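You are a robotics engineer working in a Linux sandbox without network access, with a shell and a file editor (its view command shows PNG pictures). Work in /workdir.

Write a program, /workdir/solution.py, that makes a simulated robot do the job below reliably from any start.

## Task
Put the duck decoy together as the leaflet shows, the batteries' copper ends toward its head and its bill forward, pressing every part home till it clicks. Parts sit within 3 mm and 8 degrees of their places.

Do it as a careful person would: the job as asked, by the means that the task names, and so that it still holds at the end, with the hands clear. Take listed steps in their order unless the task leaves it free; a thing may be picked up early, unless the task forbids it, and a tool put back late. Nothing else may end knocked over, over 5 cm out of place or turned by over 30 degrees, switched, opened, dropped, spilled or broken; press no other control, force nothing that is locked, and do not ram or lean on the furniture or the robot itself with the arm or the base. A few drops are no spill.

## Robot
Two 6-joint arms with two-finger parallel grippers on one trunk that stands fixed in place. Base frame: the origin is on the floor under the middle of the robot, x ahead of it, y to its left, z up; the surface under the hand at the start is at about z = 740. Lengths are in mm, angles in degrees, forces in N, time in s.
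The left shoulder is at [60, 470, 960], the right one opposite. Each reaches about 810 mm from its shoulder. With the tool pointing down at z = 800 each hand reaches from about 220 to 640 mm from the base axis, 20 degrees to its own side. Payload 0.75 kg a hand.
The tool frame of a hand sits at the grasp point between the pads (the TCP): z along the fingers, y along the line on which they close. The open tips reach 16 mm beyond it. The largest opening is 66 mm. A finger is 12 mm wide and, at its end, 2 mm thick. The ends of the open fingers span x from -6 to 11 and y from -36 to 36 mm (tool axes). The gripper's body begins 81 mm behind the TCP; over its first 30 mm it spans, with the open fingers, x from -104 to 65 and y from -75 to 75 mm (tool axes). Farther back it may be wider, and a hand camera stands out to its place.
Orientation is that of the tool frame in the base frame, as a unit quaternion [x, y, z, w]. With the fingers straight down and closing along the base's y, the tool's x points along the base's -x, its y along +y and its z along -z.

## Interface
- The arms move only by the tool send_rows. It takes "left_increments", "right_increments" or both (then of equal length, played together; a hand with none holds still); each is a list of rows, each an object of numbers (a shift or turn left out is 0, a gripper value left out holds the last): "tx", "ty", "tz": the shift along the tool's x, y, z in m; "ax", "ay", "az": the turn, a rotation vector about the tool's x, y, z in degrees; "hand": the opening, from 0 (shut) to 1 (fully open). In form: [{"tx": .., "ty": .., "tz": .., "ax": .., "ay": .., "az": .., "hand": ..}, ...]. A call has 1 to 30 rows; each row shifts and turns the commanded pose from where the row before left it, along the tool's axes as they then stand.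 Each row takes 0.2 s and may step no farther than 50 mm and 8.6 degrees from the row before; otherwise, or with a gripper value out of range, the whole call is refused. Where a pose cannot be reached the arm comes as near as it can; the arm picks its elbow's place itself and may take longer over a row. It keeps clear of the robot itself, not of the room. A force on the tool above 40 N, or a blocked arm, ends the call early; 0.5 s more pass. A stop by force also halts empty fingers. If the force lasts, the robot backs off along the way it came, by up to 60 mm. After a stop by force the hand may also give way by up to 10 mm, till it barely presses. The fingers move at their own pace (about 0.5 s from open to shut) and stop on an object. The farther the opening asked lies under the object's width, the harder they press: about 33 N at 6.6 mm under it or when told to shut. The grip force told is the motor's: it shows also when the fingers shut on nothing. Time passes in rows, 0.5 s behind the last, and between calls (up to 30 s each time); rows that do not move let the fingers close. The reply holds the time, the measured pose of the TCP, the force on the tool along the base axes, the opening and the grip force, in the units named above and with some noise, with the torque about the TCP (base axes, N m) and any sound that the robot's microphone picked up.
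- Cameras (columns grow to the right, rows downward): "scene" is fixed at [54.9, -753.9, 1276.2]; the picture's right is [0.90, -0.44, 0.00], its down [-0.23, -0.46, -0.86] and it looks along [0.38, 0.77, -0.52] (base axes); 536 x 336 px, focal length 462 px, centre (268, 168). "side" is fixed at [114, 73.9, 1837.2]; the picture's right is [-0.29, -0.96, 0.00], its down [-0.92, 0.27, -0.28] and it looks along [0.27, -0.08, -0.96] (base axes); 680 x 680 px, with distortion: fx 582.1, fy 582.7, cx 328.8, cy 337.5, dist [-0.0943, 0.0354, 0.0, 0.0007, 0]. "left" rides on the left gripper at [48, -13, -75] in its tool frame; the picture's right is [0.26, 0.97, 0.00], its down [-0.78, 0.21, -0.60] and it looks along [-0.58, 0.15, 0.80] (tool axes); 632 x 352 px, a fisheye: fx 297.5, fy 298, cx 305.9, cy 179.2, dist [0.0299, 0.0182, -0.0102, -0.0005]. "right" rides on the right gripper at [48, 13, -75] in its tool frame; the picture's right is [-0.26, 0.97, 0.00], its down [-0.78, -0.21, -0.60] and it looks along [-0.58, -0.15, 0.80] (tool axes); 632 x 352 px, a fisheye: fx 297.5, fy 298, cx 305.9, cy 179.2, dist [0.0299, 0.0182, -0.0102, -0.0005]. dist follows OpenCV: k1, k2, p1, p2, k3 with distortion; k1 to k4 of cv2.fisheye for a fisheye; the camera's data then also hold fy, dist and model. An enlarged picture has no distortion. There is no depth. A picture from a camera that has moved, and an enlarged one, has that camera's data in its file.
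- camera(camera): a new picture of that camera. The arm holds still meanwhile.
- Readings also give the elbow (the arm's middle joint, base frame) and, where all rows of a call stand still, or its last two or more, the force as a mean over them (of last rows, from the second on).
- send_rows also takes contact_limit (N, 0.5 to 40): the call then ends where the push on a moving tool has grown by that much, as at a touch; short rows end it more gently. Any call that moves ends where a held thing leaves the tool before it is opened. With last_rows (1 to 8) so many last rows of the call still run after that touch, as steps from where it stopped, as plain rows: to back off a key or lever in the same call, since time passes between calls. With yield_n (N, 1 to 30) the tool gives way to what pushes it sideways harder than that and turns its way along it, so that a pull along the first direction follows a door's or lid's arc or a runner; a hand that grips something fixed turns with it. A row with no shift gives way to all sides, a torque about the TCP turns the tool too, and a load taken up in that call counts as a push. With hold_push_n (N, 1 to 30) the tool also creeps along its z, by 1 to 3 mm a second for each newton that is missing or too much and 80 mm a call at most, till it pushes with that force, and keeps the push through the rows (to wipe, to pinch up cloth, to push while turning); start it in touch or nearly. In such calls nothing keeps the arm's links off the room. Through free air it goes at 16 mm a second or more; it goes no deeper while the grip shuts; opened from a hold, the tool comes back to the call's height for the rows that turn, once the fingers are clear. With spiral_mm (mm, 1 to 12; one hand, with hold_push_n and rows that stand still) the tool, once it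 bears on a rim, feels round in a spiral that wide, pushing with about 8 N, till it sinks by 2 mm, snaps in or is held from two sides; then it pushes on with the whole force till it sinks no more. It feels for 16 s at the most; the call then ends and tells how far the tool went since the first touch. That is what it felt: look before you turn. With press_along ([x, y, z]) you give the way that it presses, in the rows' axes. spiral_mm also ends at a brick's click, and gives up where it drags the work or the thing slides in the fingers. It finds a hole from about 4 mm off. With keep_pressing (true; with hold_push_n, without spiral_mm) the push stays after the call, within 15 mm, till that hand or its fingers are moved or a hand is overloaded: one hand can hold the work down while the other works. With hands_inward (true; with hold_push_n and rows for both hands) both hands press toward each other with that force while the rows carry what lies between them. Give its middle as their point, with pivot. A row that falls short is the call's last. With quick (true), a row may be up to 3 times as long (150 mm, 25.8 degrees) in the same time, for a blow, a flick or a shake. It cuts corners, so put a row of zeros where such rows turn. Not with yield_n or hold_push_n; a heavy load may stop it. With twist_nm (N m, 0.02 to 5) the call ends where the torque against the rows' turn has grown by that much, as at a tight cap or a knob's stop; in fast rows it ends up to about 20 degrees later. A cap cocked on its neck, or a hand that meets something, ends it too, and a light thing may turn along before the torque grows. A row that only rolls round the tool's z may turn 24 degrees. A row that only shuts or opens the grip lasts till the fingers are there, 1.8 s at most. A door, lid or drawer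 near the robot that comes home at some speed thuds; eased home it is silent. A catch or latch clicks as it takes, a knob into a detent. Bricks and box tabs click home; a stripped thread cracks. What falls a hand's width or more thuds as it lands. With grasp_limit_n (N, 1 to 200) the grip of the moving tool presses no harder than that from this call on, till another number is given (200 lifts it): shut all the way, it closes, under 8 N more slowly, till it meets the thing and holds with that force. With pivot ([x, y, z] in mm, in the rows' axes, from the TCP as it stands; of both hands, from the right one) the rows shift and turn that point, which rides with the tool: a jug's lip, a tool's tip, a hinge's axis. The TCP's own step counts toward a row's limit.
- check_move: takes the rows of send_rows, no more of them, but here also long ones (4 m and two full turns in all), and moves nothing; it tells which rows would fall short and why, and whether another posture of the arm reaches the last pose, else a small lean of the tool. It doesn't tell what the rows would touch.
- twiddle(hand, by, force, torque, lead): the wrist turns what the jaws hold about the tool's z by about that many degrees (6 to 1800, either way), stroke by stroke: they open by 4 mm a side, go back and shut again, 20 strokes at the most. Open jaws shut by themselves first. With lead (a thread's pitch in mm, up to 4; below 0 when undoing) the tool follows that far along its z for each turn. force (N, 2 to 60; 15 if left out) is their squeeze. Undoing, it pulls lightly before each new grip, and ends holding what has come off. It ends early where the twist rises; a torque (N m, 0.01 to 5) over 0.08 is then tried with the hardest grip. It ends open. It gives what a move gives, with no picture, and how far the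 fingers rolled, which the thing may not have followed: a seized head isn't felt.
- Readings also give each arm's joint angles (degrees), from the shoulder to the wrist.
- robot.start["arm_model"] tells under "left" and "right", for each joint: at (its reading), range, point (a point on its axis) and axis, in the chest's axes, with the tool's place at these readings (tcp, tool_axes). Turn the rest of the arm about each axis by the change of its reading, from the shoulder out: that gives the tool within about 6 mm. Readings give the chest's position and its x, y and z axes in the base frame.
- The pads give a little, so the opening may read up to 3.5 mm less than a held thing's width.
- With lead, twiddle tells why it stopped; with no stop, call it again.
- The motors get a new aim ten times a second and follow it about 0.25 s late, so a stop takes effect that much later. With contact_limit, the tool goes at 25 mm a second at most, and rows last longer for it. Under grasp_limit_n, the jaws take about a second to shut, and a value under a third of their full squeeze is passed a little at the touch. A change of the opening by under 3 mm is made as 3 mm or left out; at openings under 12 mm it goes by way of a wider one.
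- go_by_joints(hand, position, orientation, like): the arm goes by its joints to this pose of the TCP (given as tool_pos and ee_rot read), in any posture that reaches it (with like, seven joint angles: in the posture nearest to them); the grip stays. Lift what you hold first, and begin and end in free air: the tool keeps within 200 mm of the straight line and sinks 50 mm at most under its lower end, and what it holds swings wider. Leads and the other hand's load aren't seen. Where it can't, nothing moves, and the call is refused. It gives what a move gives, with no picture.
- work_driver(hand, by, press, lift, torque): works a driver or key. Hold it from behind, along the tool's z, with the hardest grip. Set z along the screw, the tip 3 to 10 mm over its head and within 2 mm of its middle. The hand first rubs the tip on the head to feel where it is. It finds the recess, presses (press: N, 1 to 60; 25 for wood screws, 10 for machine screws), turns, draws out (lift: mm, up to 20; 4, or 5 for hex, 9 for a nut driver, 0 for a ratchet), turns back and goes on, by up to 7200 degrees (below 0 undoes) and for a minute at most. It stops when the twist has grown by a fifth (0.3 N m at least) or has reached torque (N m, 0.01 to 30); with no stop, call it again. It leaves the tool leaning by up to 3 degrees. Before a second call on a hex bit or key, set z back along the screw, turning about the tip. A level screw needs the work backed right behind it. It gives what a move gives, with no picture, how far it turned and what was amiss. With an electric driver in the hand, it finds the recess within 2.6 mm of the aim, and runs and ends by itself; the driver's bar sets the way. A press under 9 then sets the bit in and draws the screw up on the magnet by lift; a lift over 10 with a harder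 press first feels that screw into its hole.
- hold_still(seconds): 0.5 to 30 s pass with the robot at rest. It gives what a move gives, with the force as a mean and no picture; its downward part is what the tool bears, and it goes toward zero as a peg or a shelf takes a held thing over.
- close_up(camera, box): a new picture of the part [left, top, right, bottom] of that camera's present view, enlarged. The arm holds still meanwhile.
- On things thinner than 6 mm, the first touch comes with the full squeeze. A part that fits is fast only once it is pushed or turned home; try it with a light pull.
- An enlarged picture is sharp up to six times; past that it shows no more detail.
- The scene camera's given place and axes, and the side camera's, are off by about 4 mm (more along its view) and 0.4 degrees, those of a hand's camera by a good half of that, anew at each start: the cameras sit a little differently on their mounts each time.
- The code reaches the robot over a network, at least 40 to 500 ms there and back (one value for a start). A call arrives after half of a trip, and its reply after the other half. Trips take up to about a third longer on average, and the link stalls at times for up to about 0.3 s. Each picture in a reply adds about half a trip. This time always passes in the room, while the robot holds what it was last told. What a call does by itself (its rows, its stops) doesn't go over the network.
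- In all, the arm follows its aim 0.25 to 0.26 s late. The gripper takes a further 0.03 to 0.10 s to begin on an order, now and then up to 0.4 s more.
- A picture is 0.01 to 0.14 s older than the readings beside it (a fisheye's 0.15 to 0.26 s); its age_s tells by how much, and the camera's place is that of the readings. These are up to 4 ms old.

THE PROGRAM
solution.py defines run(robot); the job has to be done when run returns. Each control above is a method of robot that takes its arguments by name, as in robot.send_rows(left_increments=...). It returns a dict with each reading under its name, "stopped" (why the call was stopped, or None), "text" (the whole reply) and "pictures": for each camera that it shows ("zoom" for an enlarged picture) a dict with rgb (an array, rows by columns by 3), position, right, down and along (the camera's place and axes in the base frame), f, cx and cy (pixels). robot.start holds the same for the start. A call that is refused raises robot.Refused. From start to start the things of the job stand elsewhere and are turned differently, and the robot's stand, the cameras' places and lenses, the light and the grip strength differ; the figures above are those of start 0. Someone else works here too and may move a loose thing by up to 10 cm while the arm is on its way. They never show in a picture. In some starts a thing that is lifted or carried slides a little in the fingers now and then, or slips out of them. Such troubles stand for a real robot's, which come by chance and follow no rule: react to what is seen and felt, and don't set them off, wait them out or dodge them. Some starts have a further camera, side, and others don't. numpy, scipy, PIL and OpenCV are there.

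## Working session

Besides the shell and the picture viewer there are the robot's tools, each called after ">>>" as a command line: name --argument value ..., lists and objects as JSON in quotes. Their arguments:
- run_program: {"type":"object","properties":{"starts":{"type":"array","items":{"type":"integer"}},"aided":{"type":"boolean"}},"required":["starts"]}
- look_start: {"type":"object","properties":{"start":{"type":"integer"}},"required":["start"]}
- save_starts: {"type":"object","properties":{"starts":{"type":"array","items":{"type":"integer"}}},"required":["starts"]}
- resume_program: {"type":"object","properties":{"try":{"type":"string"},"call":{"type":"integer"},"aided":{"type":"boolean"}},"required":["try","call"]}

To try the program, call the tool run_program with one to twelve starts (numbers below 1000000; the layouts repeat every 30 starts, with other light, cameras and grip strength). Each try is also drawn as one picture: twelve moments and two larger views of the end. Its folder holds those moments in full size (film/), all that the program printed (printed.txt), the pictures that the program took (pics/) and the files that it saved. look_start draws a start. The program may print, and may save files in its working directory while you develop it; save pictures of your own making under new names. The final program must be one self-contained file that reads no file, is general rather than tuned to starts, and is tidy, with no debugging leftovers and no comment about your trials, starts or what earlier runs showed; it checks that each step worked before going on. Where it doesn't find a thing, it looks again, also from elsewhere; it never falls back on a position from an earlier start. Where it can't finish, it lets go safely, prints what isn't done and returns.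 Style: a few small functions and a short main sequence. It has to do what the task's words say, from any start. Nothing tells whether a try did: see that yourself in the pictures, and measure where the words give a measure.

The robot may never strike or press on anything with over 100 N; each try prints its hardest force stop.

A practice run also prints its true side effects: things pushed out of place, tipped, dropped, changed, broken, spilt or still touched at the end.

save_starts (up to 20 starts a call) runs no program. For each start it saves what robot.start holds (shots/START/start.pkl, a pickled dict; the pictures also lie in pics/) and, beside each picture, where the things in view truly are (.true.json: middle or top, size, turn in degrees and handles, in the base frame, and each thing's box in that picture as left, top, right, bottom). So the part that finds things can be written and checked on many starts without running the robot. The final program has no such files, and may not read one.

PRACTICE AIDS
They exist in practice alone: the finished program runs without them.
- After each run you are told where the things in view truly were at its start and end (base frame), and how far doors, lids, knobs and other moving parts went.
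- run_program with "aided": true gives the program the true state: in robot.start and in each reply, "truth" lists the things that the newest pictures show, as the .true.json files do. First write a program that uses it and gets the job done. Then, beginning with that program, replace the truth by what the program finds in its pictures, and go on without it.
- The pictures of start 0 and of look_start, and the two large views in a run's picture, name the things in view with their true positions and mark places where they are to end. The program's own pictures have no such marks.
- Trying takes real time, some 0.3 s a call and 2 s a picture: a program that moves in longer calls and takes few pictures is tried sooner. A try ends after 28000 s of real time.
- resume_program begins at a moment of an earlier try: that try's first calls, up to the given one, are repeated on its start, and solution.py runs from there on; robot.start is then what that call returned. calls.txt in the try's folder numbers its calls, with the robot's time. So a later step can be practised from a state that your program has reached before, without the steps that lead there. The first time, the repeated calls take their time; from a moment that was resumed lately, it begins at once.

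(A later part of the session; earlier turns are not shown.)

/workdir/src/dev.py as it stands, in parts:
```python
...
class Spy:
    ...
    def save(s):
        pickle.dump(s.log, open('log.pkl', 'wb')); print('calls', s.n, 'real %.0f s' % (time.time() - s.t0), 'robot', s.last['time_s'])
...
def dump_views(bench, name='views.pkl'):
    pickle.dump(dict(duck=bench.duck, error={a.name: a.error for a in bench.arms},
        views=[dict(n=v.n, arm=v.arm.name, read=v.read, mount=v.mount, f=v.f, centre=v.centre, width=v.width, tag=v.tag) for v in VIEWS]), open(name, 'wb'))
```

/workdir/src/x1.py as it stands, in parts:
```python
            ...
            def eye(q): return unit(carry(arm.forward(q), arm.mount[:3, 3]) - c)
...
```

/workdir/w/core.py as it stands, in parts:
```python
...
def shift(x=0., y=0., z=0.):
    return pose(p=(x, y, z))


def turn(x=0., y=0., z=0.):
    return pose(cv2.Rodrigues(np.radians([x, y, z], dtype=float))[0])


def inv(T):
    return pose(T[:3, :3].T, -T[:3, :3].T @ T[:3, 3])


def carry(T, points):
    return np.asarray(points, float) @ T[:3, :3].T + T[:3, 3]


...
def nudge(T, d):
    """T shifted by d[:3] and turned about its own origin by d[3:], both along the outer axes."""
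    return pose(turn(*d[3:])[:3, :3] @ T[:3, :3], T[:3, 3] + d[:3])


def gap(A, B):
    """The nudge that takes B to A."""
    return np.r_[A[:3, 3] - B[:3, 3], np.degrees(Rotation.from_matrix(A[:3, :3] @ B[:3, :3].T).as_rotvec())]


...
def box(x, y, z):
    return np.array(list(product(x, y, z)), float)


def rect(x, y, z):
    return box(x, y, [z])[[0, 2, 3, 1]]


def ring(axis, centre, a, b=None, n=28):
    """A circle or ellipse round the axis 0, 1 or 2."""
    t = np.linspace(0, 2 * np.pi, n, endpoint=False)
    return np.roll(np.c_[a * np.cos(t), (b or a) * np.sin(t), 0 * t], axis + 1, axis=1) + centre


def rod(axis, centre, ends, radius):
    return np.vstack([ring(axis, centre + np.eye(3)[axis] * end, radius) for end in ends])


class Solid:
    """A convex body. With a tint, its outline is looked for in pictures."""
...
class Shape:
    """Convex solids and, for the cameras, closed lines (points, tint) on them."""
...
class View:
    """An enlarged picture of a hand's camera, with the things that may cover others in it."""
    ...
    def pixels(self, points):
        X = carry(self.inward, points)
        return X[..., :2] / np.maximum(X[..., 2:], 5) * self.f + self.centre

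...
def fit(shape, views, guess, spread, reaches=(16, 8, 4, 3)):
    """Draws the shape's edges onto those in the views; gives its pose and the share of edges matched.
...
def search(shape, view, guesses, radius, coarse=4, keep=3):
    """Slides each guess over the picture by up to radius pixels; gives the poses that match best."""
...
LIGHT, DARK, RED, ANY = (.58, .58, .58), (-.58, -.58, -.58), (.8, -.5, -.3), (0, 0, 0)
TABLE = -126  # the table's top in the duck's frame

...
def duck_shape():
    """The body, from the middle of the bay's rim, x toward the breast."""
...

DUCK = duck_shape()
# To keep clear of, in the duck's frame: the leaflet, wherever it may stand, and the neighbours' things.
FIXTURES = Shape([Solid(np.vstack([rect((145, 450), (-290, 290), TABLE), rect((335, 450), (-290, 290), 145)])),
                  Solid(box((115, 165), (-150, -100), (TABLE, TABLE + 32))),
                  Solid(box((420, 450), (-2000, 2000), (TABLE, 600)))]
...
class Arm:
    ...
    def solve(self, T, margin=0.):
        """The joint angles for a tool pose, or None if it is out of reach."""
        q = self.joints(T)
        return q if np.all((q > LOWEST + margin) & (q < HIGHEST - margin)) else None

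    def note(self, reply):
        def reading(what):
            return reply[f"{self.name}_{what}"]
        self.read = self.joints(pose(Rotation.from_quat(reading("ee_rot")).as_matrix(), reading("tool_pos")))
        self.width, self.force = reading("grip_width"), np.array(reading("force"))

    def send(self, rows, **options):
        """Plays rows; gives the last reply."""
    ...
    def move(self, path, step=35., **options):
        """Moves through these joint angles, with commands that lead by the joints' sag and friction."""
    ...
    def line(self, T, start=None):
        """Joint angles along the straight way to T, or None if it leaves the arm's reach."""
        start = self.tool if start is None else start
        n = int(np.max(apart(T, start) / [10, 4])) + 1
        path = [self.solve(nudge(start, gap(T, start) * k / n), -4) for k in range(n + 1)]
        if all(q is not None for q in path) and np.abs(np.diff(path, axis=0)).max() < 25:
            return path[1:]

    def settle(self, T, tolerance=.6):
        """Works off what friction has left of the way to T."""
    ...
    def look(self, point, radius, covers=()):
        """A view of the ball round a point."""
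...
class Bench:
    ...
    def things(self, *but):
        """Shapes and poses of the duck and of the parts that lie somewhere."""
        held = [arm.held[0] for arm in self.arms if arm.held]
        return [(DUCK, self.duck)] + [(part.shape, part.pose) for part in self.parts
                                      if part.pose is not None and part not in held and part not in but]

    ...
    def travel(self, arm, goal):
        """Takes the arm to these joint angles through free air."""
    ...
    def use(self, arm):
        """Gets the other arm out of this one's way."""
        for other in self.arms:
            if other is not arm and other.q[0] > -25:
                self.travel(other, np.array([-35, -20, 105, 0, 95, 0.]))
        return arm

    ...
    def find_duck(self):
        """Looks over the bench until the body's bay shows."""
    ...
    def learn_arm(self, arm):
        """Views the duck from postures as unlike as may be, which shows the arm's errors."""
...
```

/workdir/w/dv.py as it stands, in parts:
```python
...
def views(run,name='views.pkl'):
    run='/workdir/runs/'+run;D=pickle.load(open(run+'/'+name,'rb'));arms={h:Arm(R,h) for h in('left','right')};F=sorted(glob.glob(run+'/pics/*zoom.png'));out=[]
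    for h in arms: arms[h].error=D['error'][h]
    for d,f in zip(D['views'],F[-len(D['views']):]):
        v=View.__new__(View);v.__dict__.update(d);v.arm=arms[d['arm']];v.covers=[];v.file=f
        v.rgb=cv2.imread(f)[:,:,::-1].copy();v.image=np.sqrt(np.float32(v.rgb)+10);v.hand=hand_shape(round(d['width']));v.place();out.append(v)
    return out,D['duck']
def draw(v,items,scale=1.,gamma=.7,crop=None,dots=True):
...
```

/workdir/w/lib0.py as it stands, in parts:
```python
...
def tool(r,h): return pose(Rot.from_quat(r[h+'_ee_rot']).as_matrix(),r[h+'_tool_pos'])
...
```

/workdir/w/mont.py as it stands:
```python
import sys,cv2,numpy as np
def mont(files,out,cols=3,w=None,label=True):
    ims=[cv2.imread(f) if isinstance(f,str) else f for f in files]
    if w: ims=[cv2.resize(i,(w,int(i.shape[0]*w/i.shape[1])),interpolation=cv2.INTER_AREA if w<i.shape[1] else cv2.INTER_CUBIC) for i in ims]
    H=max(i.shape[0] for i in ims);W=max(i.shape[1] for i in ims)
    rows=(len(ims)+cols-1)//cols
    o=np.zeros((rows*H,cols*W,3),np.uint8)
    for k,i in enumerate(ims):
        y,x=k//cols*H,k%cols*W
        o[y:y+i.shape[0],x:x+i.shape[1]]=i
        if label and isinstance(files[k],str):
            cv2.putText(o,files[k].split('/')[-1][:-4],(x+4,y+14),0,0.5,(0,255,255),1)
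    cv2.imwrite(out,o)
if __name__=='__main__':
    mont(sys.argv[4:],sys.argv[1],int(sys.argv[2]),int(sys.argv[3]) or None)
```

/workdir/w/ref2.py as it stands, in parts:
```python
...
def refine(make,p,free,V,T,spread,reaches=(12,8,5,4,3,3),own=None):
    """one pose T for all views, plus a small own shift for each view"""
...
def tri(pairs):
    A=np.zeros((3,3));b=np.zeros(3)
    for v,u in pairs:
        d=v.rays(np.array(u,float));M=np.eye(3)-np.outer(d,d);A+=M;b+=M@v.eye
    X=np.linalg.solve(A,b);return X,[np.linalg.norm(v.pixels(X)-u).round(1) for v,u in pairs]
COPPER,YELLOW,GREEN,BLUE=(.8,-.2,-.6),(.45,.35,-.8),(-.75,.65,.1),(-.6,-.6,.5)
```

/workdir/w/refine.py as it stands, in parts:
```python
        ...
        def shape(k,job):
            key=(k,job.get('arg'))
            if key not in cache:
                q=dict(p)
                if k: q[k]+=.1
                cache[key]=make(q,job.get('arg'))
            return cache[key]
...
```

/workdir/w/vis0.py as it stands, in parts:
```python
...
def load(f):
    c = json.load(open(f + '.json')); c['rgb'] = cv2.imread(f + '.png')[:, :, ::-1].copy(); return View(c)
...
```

View /workdir/w/a.png

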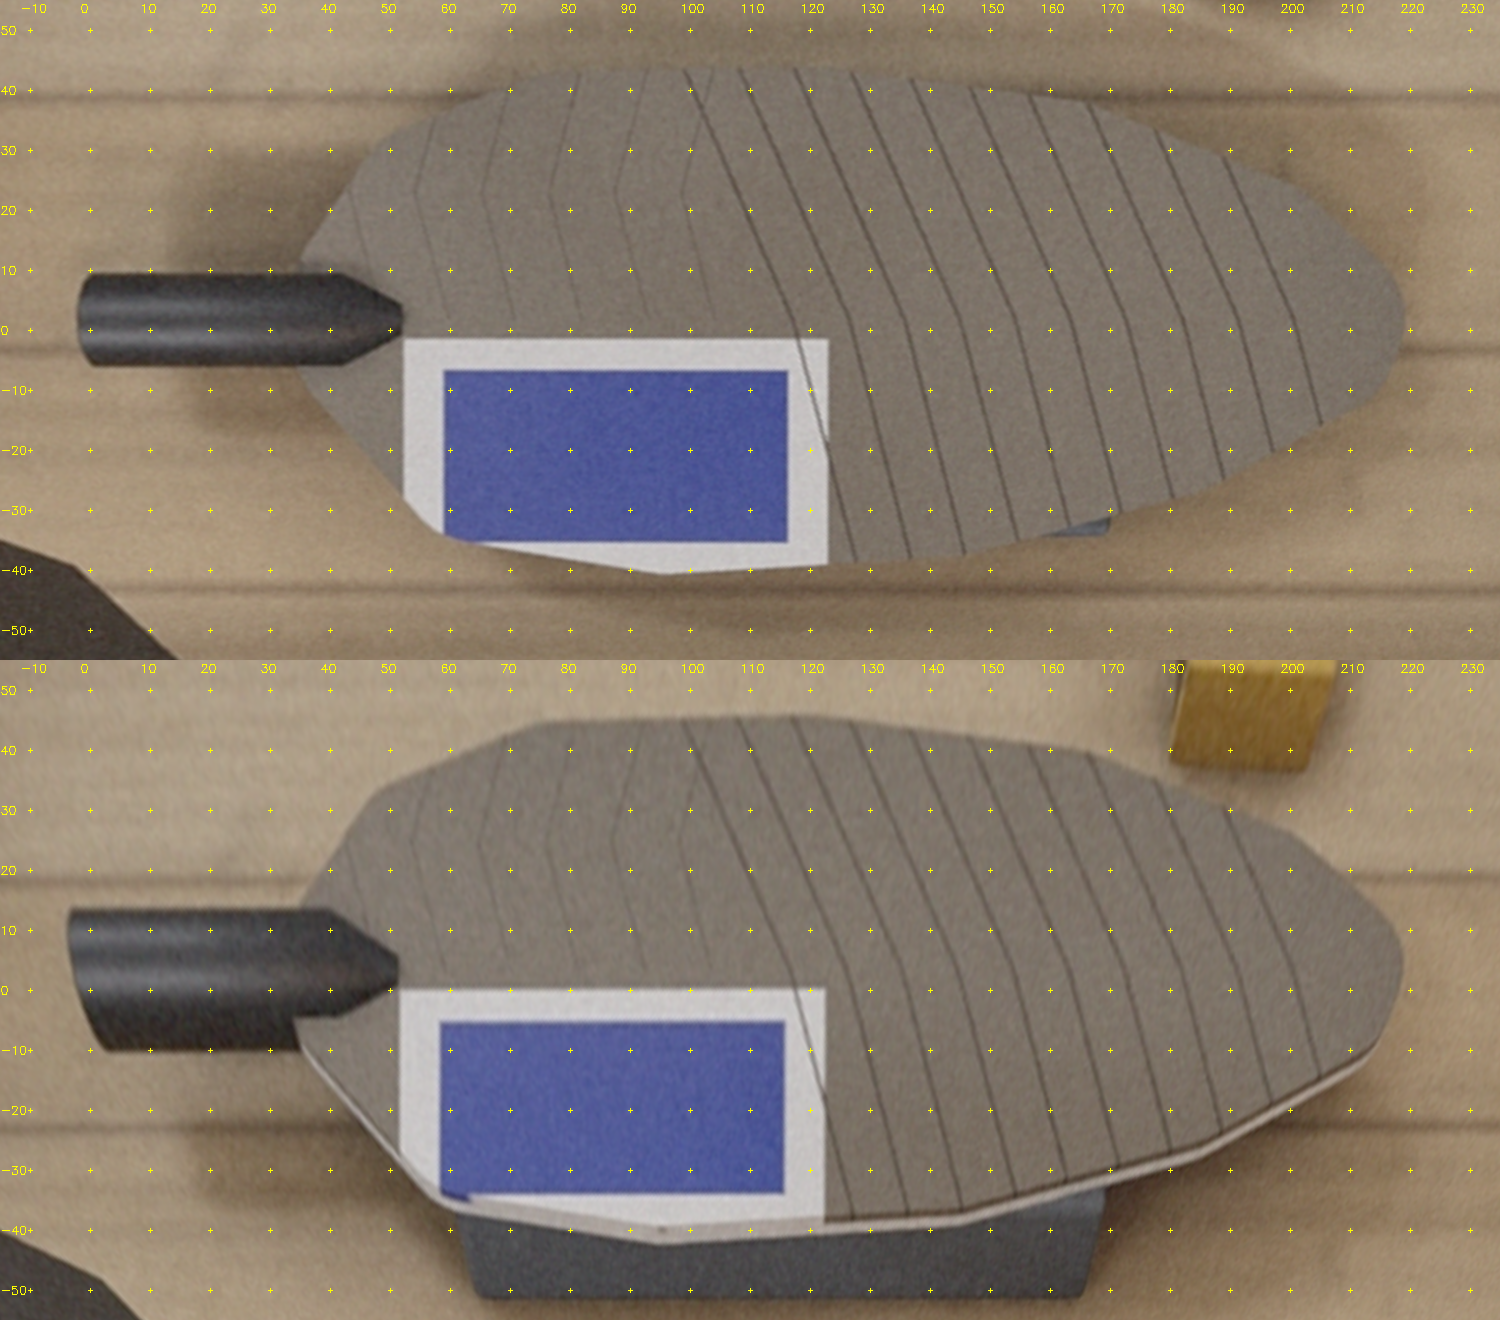

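```bash
cd /workdir/w; cat > t12.py <<'EOF'
from ref2 import *
V,D=views('012_start0')
OUT=np.array([(9,35),(30,48),(41,74),(42,120),(36,167),(22,200),(8,216),(0,220),(-8,218),(-14,212),(-29,185),(-39,146),(-42,96),(-36,59),(-8,35)],float)
def wing(p):
    globals().update(p)
    O=OUT+[ox,oy]
    return Shape([Solid(np.r_[rod(1,(0,0,0),(0,hl),hr),ring(1,(0,cl,0),cr)],DARK),Solid(np.vstack([np.c_[O,np.full(len(O),z)] for z in(-t,t-.2)]),ANY)],[(rect((bx0,bx1),(by0,by1),t),BLUE),(ring(1,(0,-.1,0),mr),DARK)])
W=[v for v in V if v.tag=='decoy wing']
p=dict(ox=0,oy=0,hl=43,hr=7.8,cl=53,cr=2.5,t=1.5,bx0=-37,bx1=-8.5,by0=59.7,by1=117,mr=4.5)
T=shift(322.8,127.4,758.5)
p,T,own=refine(wing,p,list(p),W,T,[5,5,5,3,3,3],(8,5,4,3,3))
ims=[draw(W[k],[(wing(p),nudge(T,own[k]))]) for k in(1,2,3,6)]
def rec(p):
    globals().update(p)
    return Shape([Solid(box((-a,a),(-b,b),(-c,c)),YELLOW)],[(rect((-la,la),(-lb,lb),c+lz),DARK)])
W=[V[k] for k in(31,34,35,36,37,47,48,49,50,51,54)]
p=dict(a=7,b=13,c=12,la=4,lb=9,lz=.4)
T=shift(394,326,747)@turn(z=94)@turn(y=-90)
T,m=fit(rec(p),W,T,[5,5,5,3,3,3]);print(m)
p,T,own=refine(rec,p,list(p),W,T,[5,5,5,3,3,3],(8,5,4,3,3))
def crop(v,S,T,r):
    u=v.pixels(T[:3,3]);r=r*v.f/np.linalg.norm(v.eye-T[:3,3]);return cv2.resize(draw(v,[(S,T)],4,crop=np.clip([*(u-r),*(u+r)],0,632)),(632,632))
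ims+=[crop(W[k],rec(p),nudge(T,own[k]),25) for k in(3,6,7,8)]
def block(p):
    globals().update(p)
    return Shape([Solid(box((-a,a),(-a,a),(-h,-.2)))],[(rect((-a,a),(-a,a),0),ANY),(ring(2,(0,0,0),r),DARK)])
W=[v for v in V if v.tag=='block']
p=dict(a=23,h=25,r=11.5)
s=632/340
def px(k,x,y): return V[k],((x%340)*s,(y%340)*s)
X,e=tri([px(55,179,1537),px(56,510,1532),px(57,856,1527),px(58,1185,1531),px(59,173,1877),px(60,507,1868)]);print(X,e)
T=shift(*X);T,m=fit(block(p),W,T,[5,5,5,3,3,3]);print(m)
p,T,own=refine(block,p,['a','r'],W,T,[5,5,5,3,3,3],(16,8,5,4,3,3));print('block in duck',gap(inv(D)@T,np.eye(4)))
ims+=[draw(W[k],[(block(p),nudge(T,own[k]))]) for k in(0,1,2,5)]
mont(ims,'a.png',4,450)
EOF
python3 t12.py
```

```text
rms 0.49 pose [322.55 128.18 758.99   0.25  -0.04  -0.29] own [0.17 0.22 0.35]
ox=-0.61, oy=-0.90, hl=42.37(0.6), hr=7.81, cl=51.97(0.5), cr=2.94(0.5), t=1.73, bx0=-37.27, bx1=-8.82, by0=58.70, by1=115.71, mr=4.29(0.2)
0.6833810888252149
rms 0.67 pose [394.59 326.05 747.82  73.43 -67.16  71.37] own [0.16 0.26 0.2 ]
a=6.71, b=12.66, c=12.02, la=3.96(0.2), lb=8.95(0.3), lz=0.53Traceback (most recent call last):
  File "/workdir/w/t12.py", line 23, in <module>
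    ims+=[crop(W[k],rec(p),nudge(T,own[k]),25) for k in(3,6,7,8)]
          ~~~~^^^^^^^^^^^^^^^^^^^^^^^^^^^^^^^^
  File "/workdir/w/t12.py", line 22, in crop
    u=v.pixels(T[:3,3]);r=r*v.f/np.linalg.norm(v.eye-T[:3,3]);return cv2.resize(draw(v,[(S,T)],4,crop=np.clip([*(u-r),*(u+r)],0,632)),(632,632))
                                                                                ~~~~^^^^^^^^^^^^^^^^^^^^^^^^^^^^^^^^^^^^^^^^^^^^^^^^^
  File "/workdir/w/dv.py", line 20, in draw
    if crop: x0,y0,x1,y1=(np.array(crop)*scale).astype(int);im=im[y0:y1,x0:x1]
       ^^^^
ValueError: The truth value of an array with more than one element is ambiguous. Use a.any() or a.all()
```

View /workdir/w/a.png

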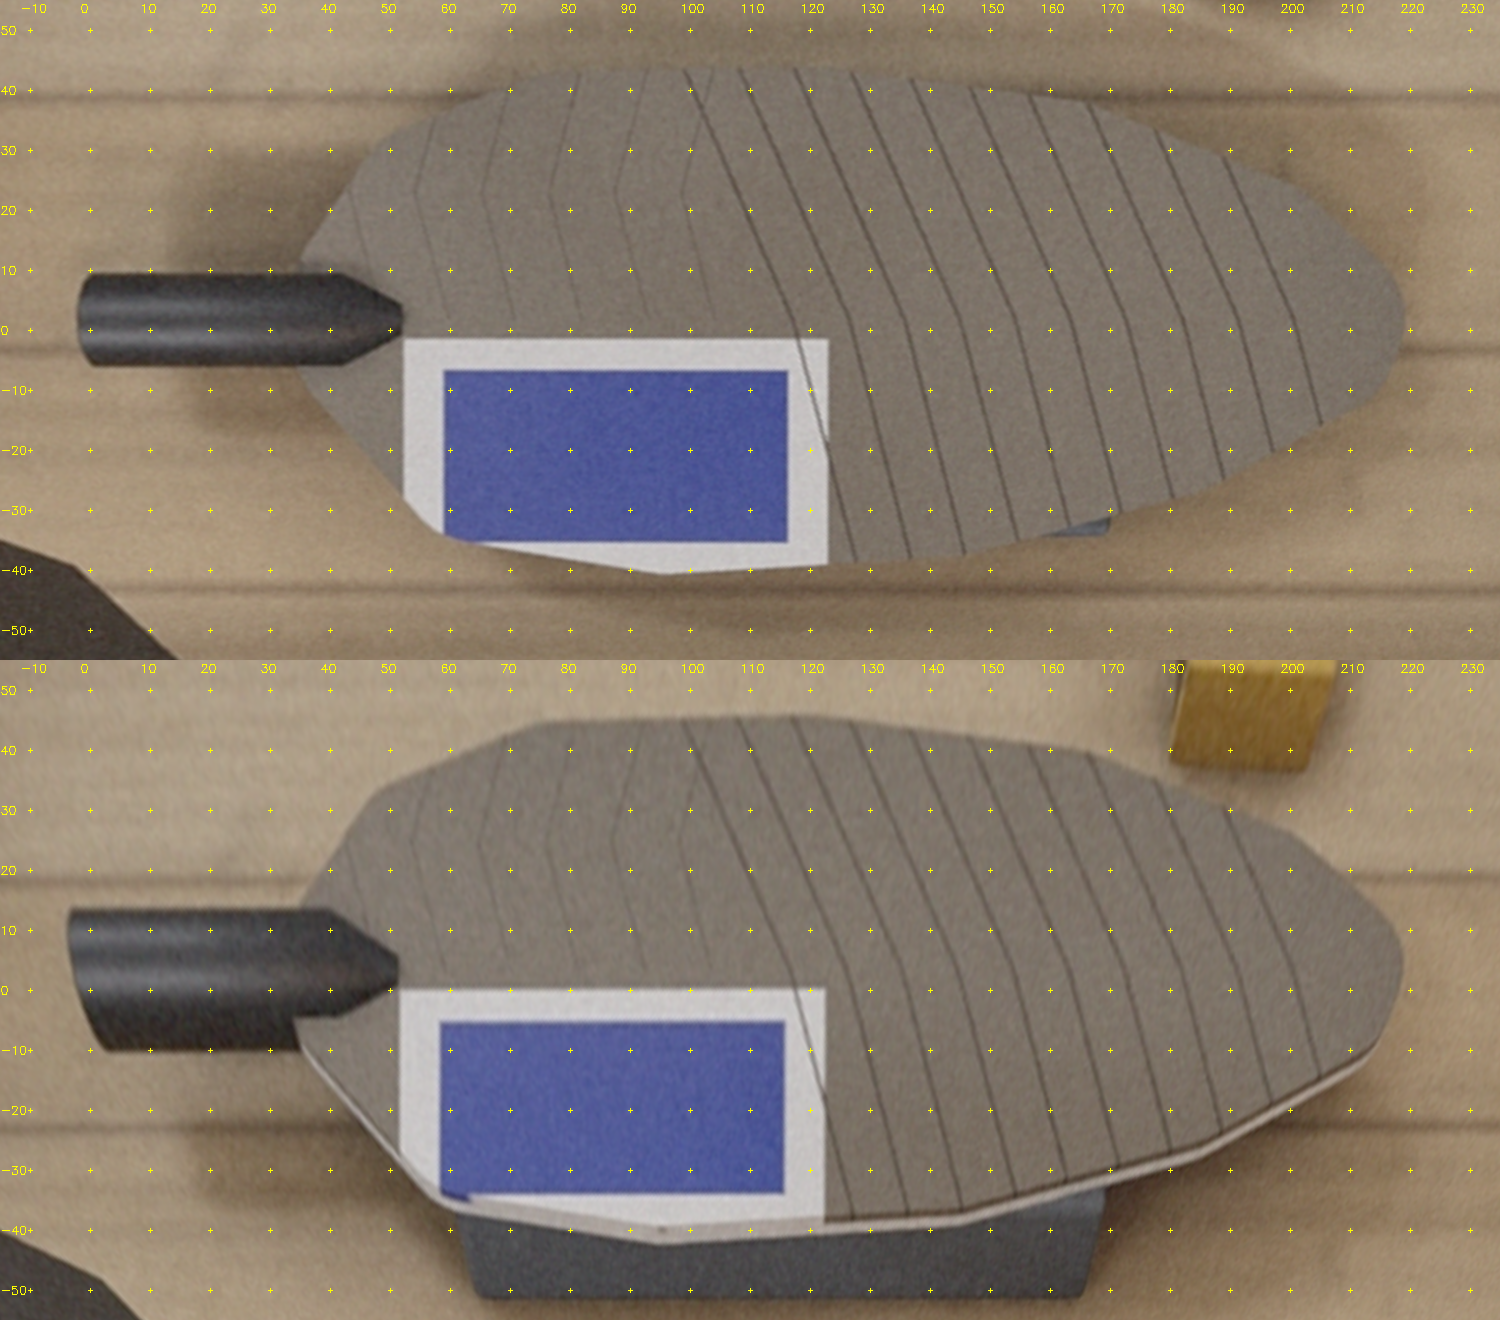

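```bash
cd /workdir/w; sed -i 's/    if crop: x0/    if crop is not None: x0/' dv.py; sed -i "s/mont(ims,'a.png',4,450)/mont(ims,'a.png',4,380)/" t12.py; python3 t12.py | tail -5
```

```text
[ 568.34 -135.28  759.53] [np.float64(2.5), np.float64(1.0), np.float64(3.3), np.float64(3.5), np.float64(1.5), np.float64(5.4)]
0.6237816764132553
rms 0.38 pose [ 567.88 -135.49  760.91    0.14   -0.17   -0.16] own [0.12 0.09 0.12]
a=23.77, r=11.86
block in duck [ 139.47 -128.22 -104.51    0.14   -0.17   -0.03]
```

View /workdir/w/a.png

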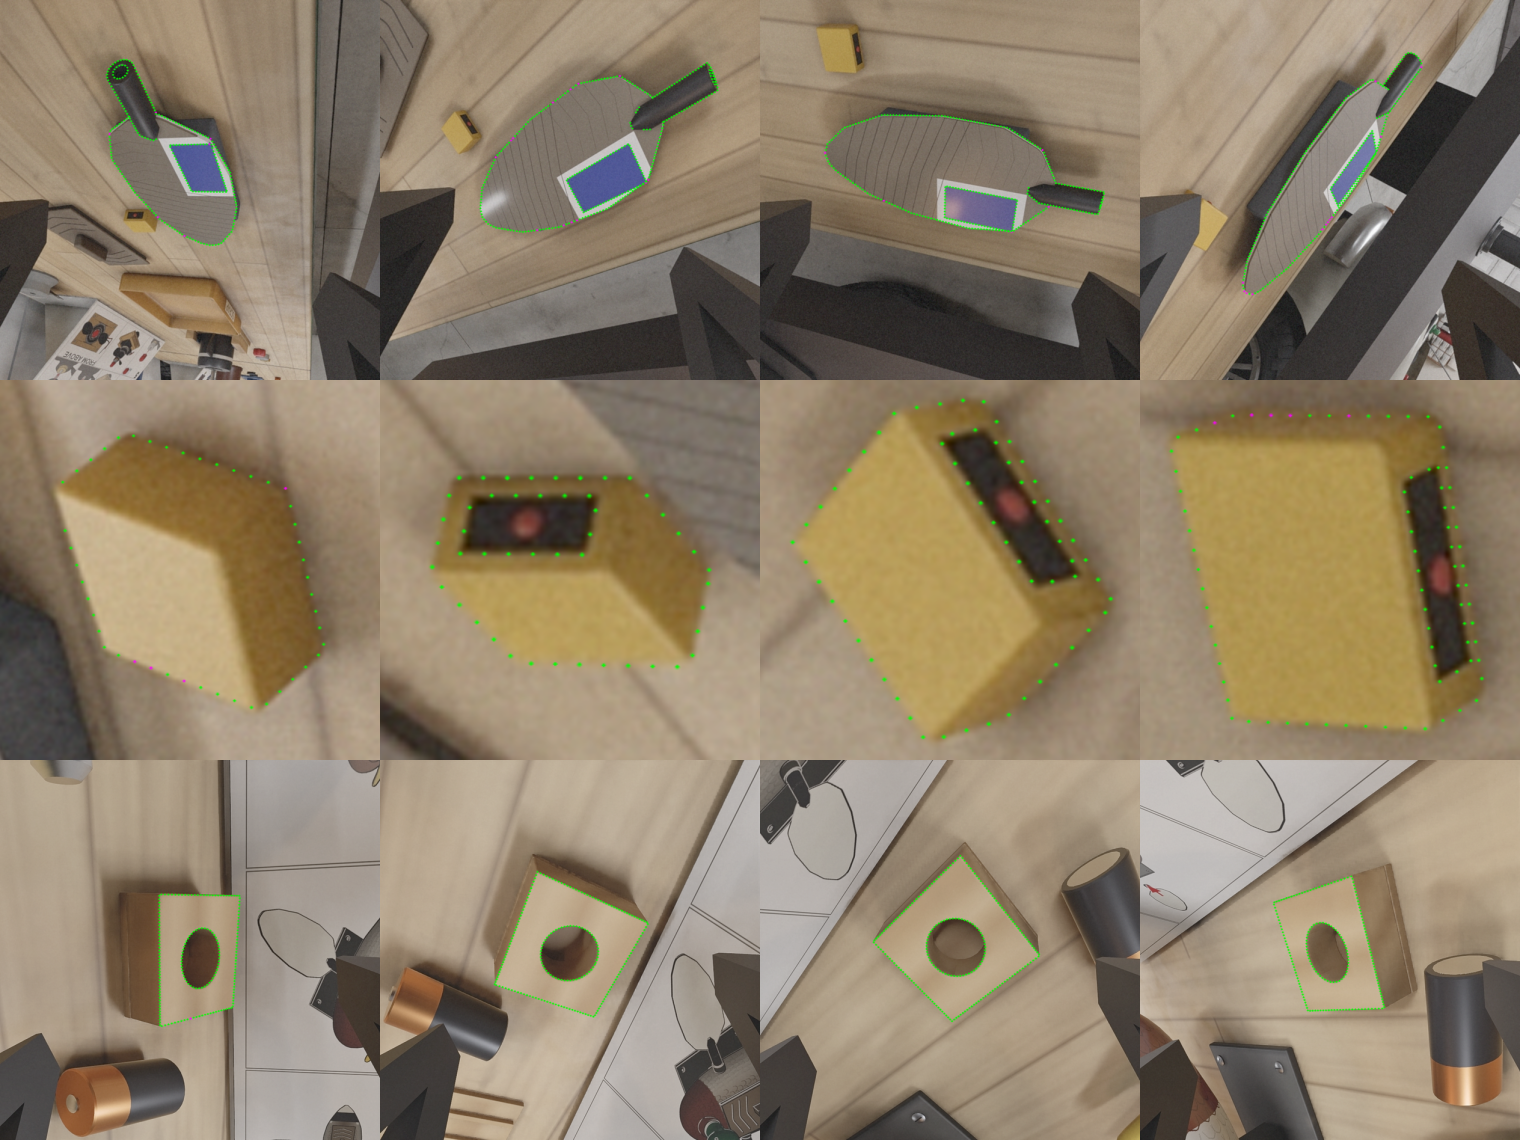

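```bash
cd /workdir/src; python3 - <<'EOF'
s=open('c_models.py').read()
s=s.replace("TABLE = -126","COPPER, YELLOW, GREEN, BLUE = (.8, -.2, -.6), (.45, .35, -.8), (-.75, .65, .1), (-.6, -.6, .5)\nTABLE = -126")
s=s.replace('''DUCK = duck_shape()
''','''def head_shape():
    """From the middle of the collar's underside, x toward the bill."""
    ball = np.vstack([ring(0, (np.sin(a), 0, 0), np.cos(a), n=24) for a in np.radians(range(-84, 85, 12))])
    bill = [ring(0, (26, 0, 39.4), 12.3, 11.1), ring(0, (70.8, 0, 28.1), 4.4, 3.9), ring(0, (73.8, 0, 27.6), 2.1)]
    return Shape([Solid(ball * [31.2, 20.3, 22.7] + [6.2, 0, 40.2], GREEN), Solid(np.vstack(bill), YELLOW),
                  Solid(np.r_[ring(2, (0, 0, 5), 17.5), ring(2, (0, 0, 32), 14.5)], GREEN),
                  Solid(rod(2, (0, 0, 0), (0, 5), 18.3), LIGHT),
                  Solid(np.r_[rod(2, (0, 0, 0), (-14, 0), 10.9), ring(2, (0, 0, -16), 8.9)], DARK)],
                 [(ring(1, (18, y, 47), 3), DARK) for y in (-18.4, 18.4)])


def hatch_shape():
    """From the middle of the plate's underside."""
    chevron = np.array([(-.8, 28, 3.7), (8.1, 0, 3.7), (-.8, -28, 3.7), (.8, -28, 3.7), (9.7, 0, 3.7), (.8, 28, 3.7)])
    return Shape([Solid(box((-75, 75), (-35, 35), (0, 2.9))), Solid(box((-70, 70), (-30, 30), (-7, 0))),
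                  Solid(box((-23.5, 23.5), (-6, 6), (3, 18)))],
                 [(rect((-75, 75), (-35, 35), 3), ANY), (rect((-23.4, 23.4), (-5.7, 5.7), 18.2), ANY)]
                 + [((chevron + [x, 0, 0]) * [end, 1, 1], DARK) for x in (28, 42, 56) for end in (1, -1)])


def wing_shape():
    """From the hub's mouth, y toward the tip, z out of the brown side."""
    outline = [(8.4, 34), (29.4, 47), (40.4, 73), (41.4, 119), (35.4, 166), (21.4, 199), (7.4, 215), (-.6, 219),
               (-8.6, 217), (-14.6, 211), (-29.6, 184), (-39.6, 145), (-42.6, 95), (-36.6, 58), (-8.6, 34)]
    return Shape([Solid(np.r_[rod(1, (0, 0, 0), (0, 42.4), 7.8), ring(1, (0, 52, 0), 3)], DARK),
                  Solid([(x, y, z) for x, y in outline for z in (-1.7, 1.5)], ANY)],
                 [(rect((-37.3, -8.8), (58.7, 115.7), 1.7), BLUE)])


DUCK, HEAD, HATCH, WING = duck_shape(), head_shape(), hatch_shape(), wing_shape()
BATTERY = Shape([Solid(np.r_[rod(0, (0, 0, 0), (-24.4, 7), 12.9), ring(0, (-25, 0, 0), 12.3)], DARK),
                 Solid(np.r_[rod(0, (0, 0, 0), (7, 22.9), 12.9), ring(0, (23.5, 0, 0), 12.3)], COPPER)],
                [(ring(0, (-25.1, 0, 0), 10), LIGHT), (ring(0, (24.8, 0, 0), 3.5), ANY)])
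RECEIVER = Shape([Solid(box((-6.8, 6.8), (-12.8, 12.8), (-12, 12)), YELLOW)], [(rect((-4, 4), (-9, 9), 12.5), DARK)])
BLOCK = Shape([Solid(box((-24, 24), (-24, 24), (-21.5, -.2)))],
              [(rect((-23.8, 23.8), (-23.8, 23.8), 0), ANY), (ring(2, (0, 0, 0), 11.9), DARK)])
''')
s=s.replace("Solid(box((115, 165), (-150, -100), (TABLE, TABLE + 32))),","Solid(box((115, 164), (-153, -104), (TABLE, TABLE + 22))),")
open('c_models.py','w').write(s)
EOF
cat >> dev.py <<'EOF'
def save_state(b, name):
    pickle.dump(dict(duck=b.duck, arms=[dict(error=a.error, aim=a.aim, way=a.way, held=a.held and (b.parts.index(a.held[0]), a.held[1])) for a in b.arms], n=b.robot.n,
        sightings=[(v.arm.name, v.read, v.mount, T) for v, T in b.sightings], parts=[{k: v for k, v in p.__dict__.items() if k in ('pose', 'done', 'seat')} for p in b.parts]), open(name + '.pkl', 'wb'))
    print('STATE', name, 'call', b.robot.n)
def load_state(b, name):
    D = pickle.load(open(name, 'rb')); b.duck = D['duck']; b.robot.n = D['n']
    for p, d in zip(b.parts, D['parts']): p.__dict__.update(d)
    for a, d in zip(b.arms, D['arms']):
        a.__dict__.update(d); a.held = a.held and (b.parts[a.held[0]], a.held[1])
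    for h, read, mount, T in D['sightings']:
        v = View.__new__(View); v.arm, v.read, v.mount = b.arms[h == 'left'], read, mount; b.sightings.append((v, T))
def said(r):
    t = r['text']; return ' | '.join(l for l in t.split('\n') if not l.startswith(('left_', 'right_', 'chest', 'time_s', 'truth')))[:400]
def tell(robot, name):
    return [(t['centre'], t['yaw'], t['tilt']) for t in robot.truth or [] if name in t['name']]
EOF
cat > xlib.py <<'EOF'
class Part:
    def __init__(s, name, shape, pose=None): s.name, s.shape, s.pose = name, shape, pose
def start(robot):
    b = Bench(robot)
    b.parts = [Part(*a) for a in (('battery', BATTERY), ('battery', BATTERY), ('receiver', RECEIVER), ('hatch', HATCH), ('head', HEAD), ('wing', WING), ('wing', WING))]
    return b
def setup(b):
    for arm in b.arms:
        T = arm.tool
        arm.note(b.robot.go_by_joints(hand=arm.name, position=T[:3, 3].tolist(), orientation=Rotation.from_matrix(T[:3, :3]).as_quat().tolist()))
    b.find_duck()
    for arm in b.arms: b.learn_arm(arm)
    print('duck', gap(b.duck, np.eye(4)), np.abs(b.misfit).max())
DOWN = turn(y=180)
def relook(b, arm, part, radius=30, views=()):
    v = arm.look(carry(part.pose, part.shape.middle), part.shape.radius + radius, b.things(part))
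    T, m = max((fit(part.shape, [v, *views], T, [4, 4, 2, 2, 2, 5]) for T in [part.pose] + search(part.shape, v, [part.pose], v.f * radius / 150)), key=lambda f: f[1])
    print('  relook', part.name, gap(T, part.pose), '%.2f' % m); part.pose = T; return v
def straight(arm, T, step=12, **k):
    return arm.move(arm.line(T), step, **k)
def pick(b, arm, part, G, width):
    b.use(arm); arm.grip(width)
    b.travel(arm, arm.solve(part.pose @ G @ shift(z=-70))); arm.send([{}])
    v = relook(b, arm, part)
    straight(arm, part.pose @ G @ shift(z=-25)); arm.settle(part.pose @ G @ shift(z=-25), 1.2)
    relook(b, arm, part, 12, [v])
    straight(arm, part.pose @ G, 8); arm.settle(part.pose @ G, 1.)
    print('  at grasp', gap(arm.tool, part.pose @ G))
    arm.grip(0); print('  width', arm.width)
    arm.held = (part, inv(arm.tool) @ part.pose)
    straight(arm, shift(z=50) @ arm.tool); arm.send([{}])
    inhand(arm)
def inhand(arm):
    part, grip = arm.held; T0 = arm.tool @ grip
    v = arm.look(arm.tool[:3, 3], min(part.shape.radius + 15, 70))
    T, m = fit(part.shape, [v], T0, [3, 3, 3, 4, 4, 4], (30, 16, 8, 4, 3))
    print('  in hand', gap(inv(v.tool) @ T, grip), '%.2f' % m); arm.held = (part, inv(v.tool) @ T)
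def duck_look(b, arm, at, radius=90):
    v = arm.look(carry(b.duck, at), radius, [(arm.held[0].shape, arm.tool @ arm.held[1])] * bool(arm.held) + b.things()[1:] if arm.held else b.things()[1:])
    T, m = fit(DUCK, [v], b.duck, [1.5, 1.5, 1.5, .5, .5, .5], (10, 5, 3))
    print('  duck', gap(T, b.duck), '%.2f' % m); return T
def report(tag, arm, r, seat):
    print(tag, 't', r['time_s'], 'off', gap(arm.tool @ (arm.held[1] if arm.held else np.eye(4)), seat), 'F', arm.force, 'w', arm.width, 'e', (arm.read - arm.aim).round(2), r['stopped'], said(r))
EOF
cat > x2.py <<'EOF'
def run(robot):
    robot = Spy(robot); b = start(robot)
    try:
        setup(b)
        for p, T in zip(b.parts, [shift(491, -312, 753) @ turn(z=-63), shift(526, -184, 753) @ turn(z=171), shift(406, 260, 747) @ turn(z=93) @ turn(y=-90), shift(474, 384, 747) @ turn(z=102),
                                  shift(401, -201, 757.5) @ turn(65.9, 68.7, 72.3), shift(316, 130, 759), shift(316, -140, 759) @ turn(z=180)]): p.pose = T
        save_state(b, 's0')
        arm = b.arms[0]; part = b.parts[0]
        G = shift(z=8) @ DOWN
        pick(b, arm, part, G, 42)
        seat = b.duck @ shift(40, 0, -17)
        b.travel(arm, arm.solve(shift(z=55) @ seat @ inv(arm.held[1]))); arm.send([{}])
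        inhand(arm); D = duck_look(b, arm, (20, 0, -10)); seat = D @ shift(40, 0, -17)
        T = shift(z=27) @ seat @ inv(arm.held[1]); straight(arm, T); arm.settle(T); print('  hover', gap(arm.tool, T))
        D = duck_look(b, arm, (20, 0, -10)); seat = D @ shift(40, 0, -17)
        save_state(b, 's1')
        for z in (20, 15, 10, 6, 3, 0, -3, -6, -10, -15, -20, -26, -32):
            r = straight(arm, shift(z=z) @ seat @ inv(arm.held[1]), 3); report(z, arm, r, seat)
            if r['stopped']: break
        inhand(arm); print(tell(robot, 'battery'))
    finally:
        robot.save(); dump_views(b)
EOF
cat > build.sh <<'EOF'
#!/bin/bash
cd /workdir/src
cat [a-h]_*.py > ../w/core.py
cat ../w/core.py dev.py $@ > ../solution.py
python3 -c "import sys;sys.path.insert(0,'/workdir');import solution"
EOF
./build.sh xlib.py x2.py
```

```text
(no output)
```

>>> run_program --starts '[0]' --aided true

```text
start 0: the program crashed; ended at 164 s after 82 calls; force stops 0; side effects: decoy cell1 is still touched; picture: runs/013_start0/film.png
truly, at the start (base frame, mm): decoy battery middle [491.0, -312.0, 753.0], turned -63.0 degrees; decoy battery middle [526.0, -184.0, 753.0], turned 171.0 degrees; remote receiver middle [406.0, 260.0, 747.0], turned 93.0 degrees; battery hatch middle [474.0, 384.0, 752.0], turned 102.0 degrees; duck head middle [422.0, -176.0, 759.0], turned 92.0 degrees; decoy wing middle [316.0, 240.0, 759.0], turned 0.0 degrees; decoy wing middle [316.0, -250.0, 759.0], turned -180.0 degrees
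truly, at the end (base frame, mm): decoy battery middle [492.0, -312.0, 804.0], turned -62.0 degrees; decoy battery middle [526.0, -184.0, 753.0], turned 171.0 degrees; remote receiver middle [406.0, 260.0, 747.0], turned 93.0 degrees; battery hatch middle [474.0, 384.0, 752.0], turned 102.0 degrees; duck head middle [422.0, -176.0, 759.0], turned 92.0 degrees; decoy wing middle [316.0, 240.0, 759.0], turned 0.0 degrees; decoy wing middle [316.0, -250.0, 759.0], turned -180.0 degrees; duck decoy leaflet middle [697.0, -87.0, 873.0], turned -83.0 degrees; red fuse middle [483.0, -615.0, 762.0], turned 0.0 degrees; white fuse middle [523.0, -615.0, 762.0], turned 0.0 degrees; orange fuse middle [443.0, -615.0, 762.0], turned 0.0 degrees; blue fuse middle [563.0, -615.0, 762.0], turned 0.0 degrees; green fuse middle [403.0, -615.0, 762.0], turned 0.0 degrees; brown fuse middle [323.0, -615.0, 762.0], turned 0.0 degrees; scrap tray middle [423.0, 633.0, 755.0], turned -90.0 degrees
duck [428.6  -7.2 865.2   0.    0.   -0.1] 1.812583954055688
STATE s0 call 56
  relook battery [ 3.5 -2.7 -1.4 -1.1  2.6  0.2] 0.98
  relook battery [-0.3 -0.   0.4  0.8 -1.7  0.2] 0.91
  at grasp [-0.  -0.5  0.4 -0.1  0.1 -0.1]
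  width 24.9
  in hand [ 0.1 -0.3 -0.   1.4  0.   0.1] 0.99
calls 82 real 108 s robot 163.1
Traceback (most recent call last):
  File "solution.py", line 733, in run
    b.travel(arm, arm.solve(shift(z=55) @ seat @ inv(arm.held[1]))); arm.send([{}])
    ~~~~~~~~^^^^^^^^^^^^^^^^^^^^^^^^^^^^^^^^^^^^^^^^^^^^^^^^^^^^^^^
  File "solution.py", line 536, in travel
    ends = [(arm.forward(q)[:3, 3], self.all_clearance(arm, q) - 2) for q in (arm.q, goal)]
             ~~~~~~~~~~~^^^
  File "solution.py", line 394, in forward
    return self.links(q)[2]
           ~~~~~~~~~~^^^
  File "solution.py", line 387, in links
    R = about_z(self.side * q[0]) @ about_y(q[1])
                            ~^^^
TypeError: 'NoneType' object is not subscriptable
```

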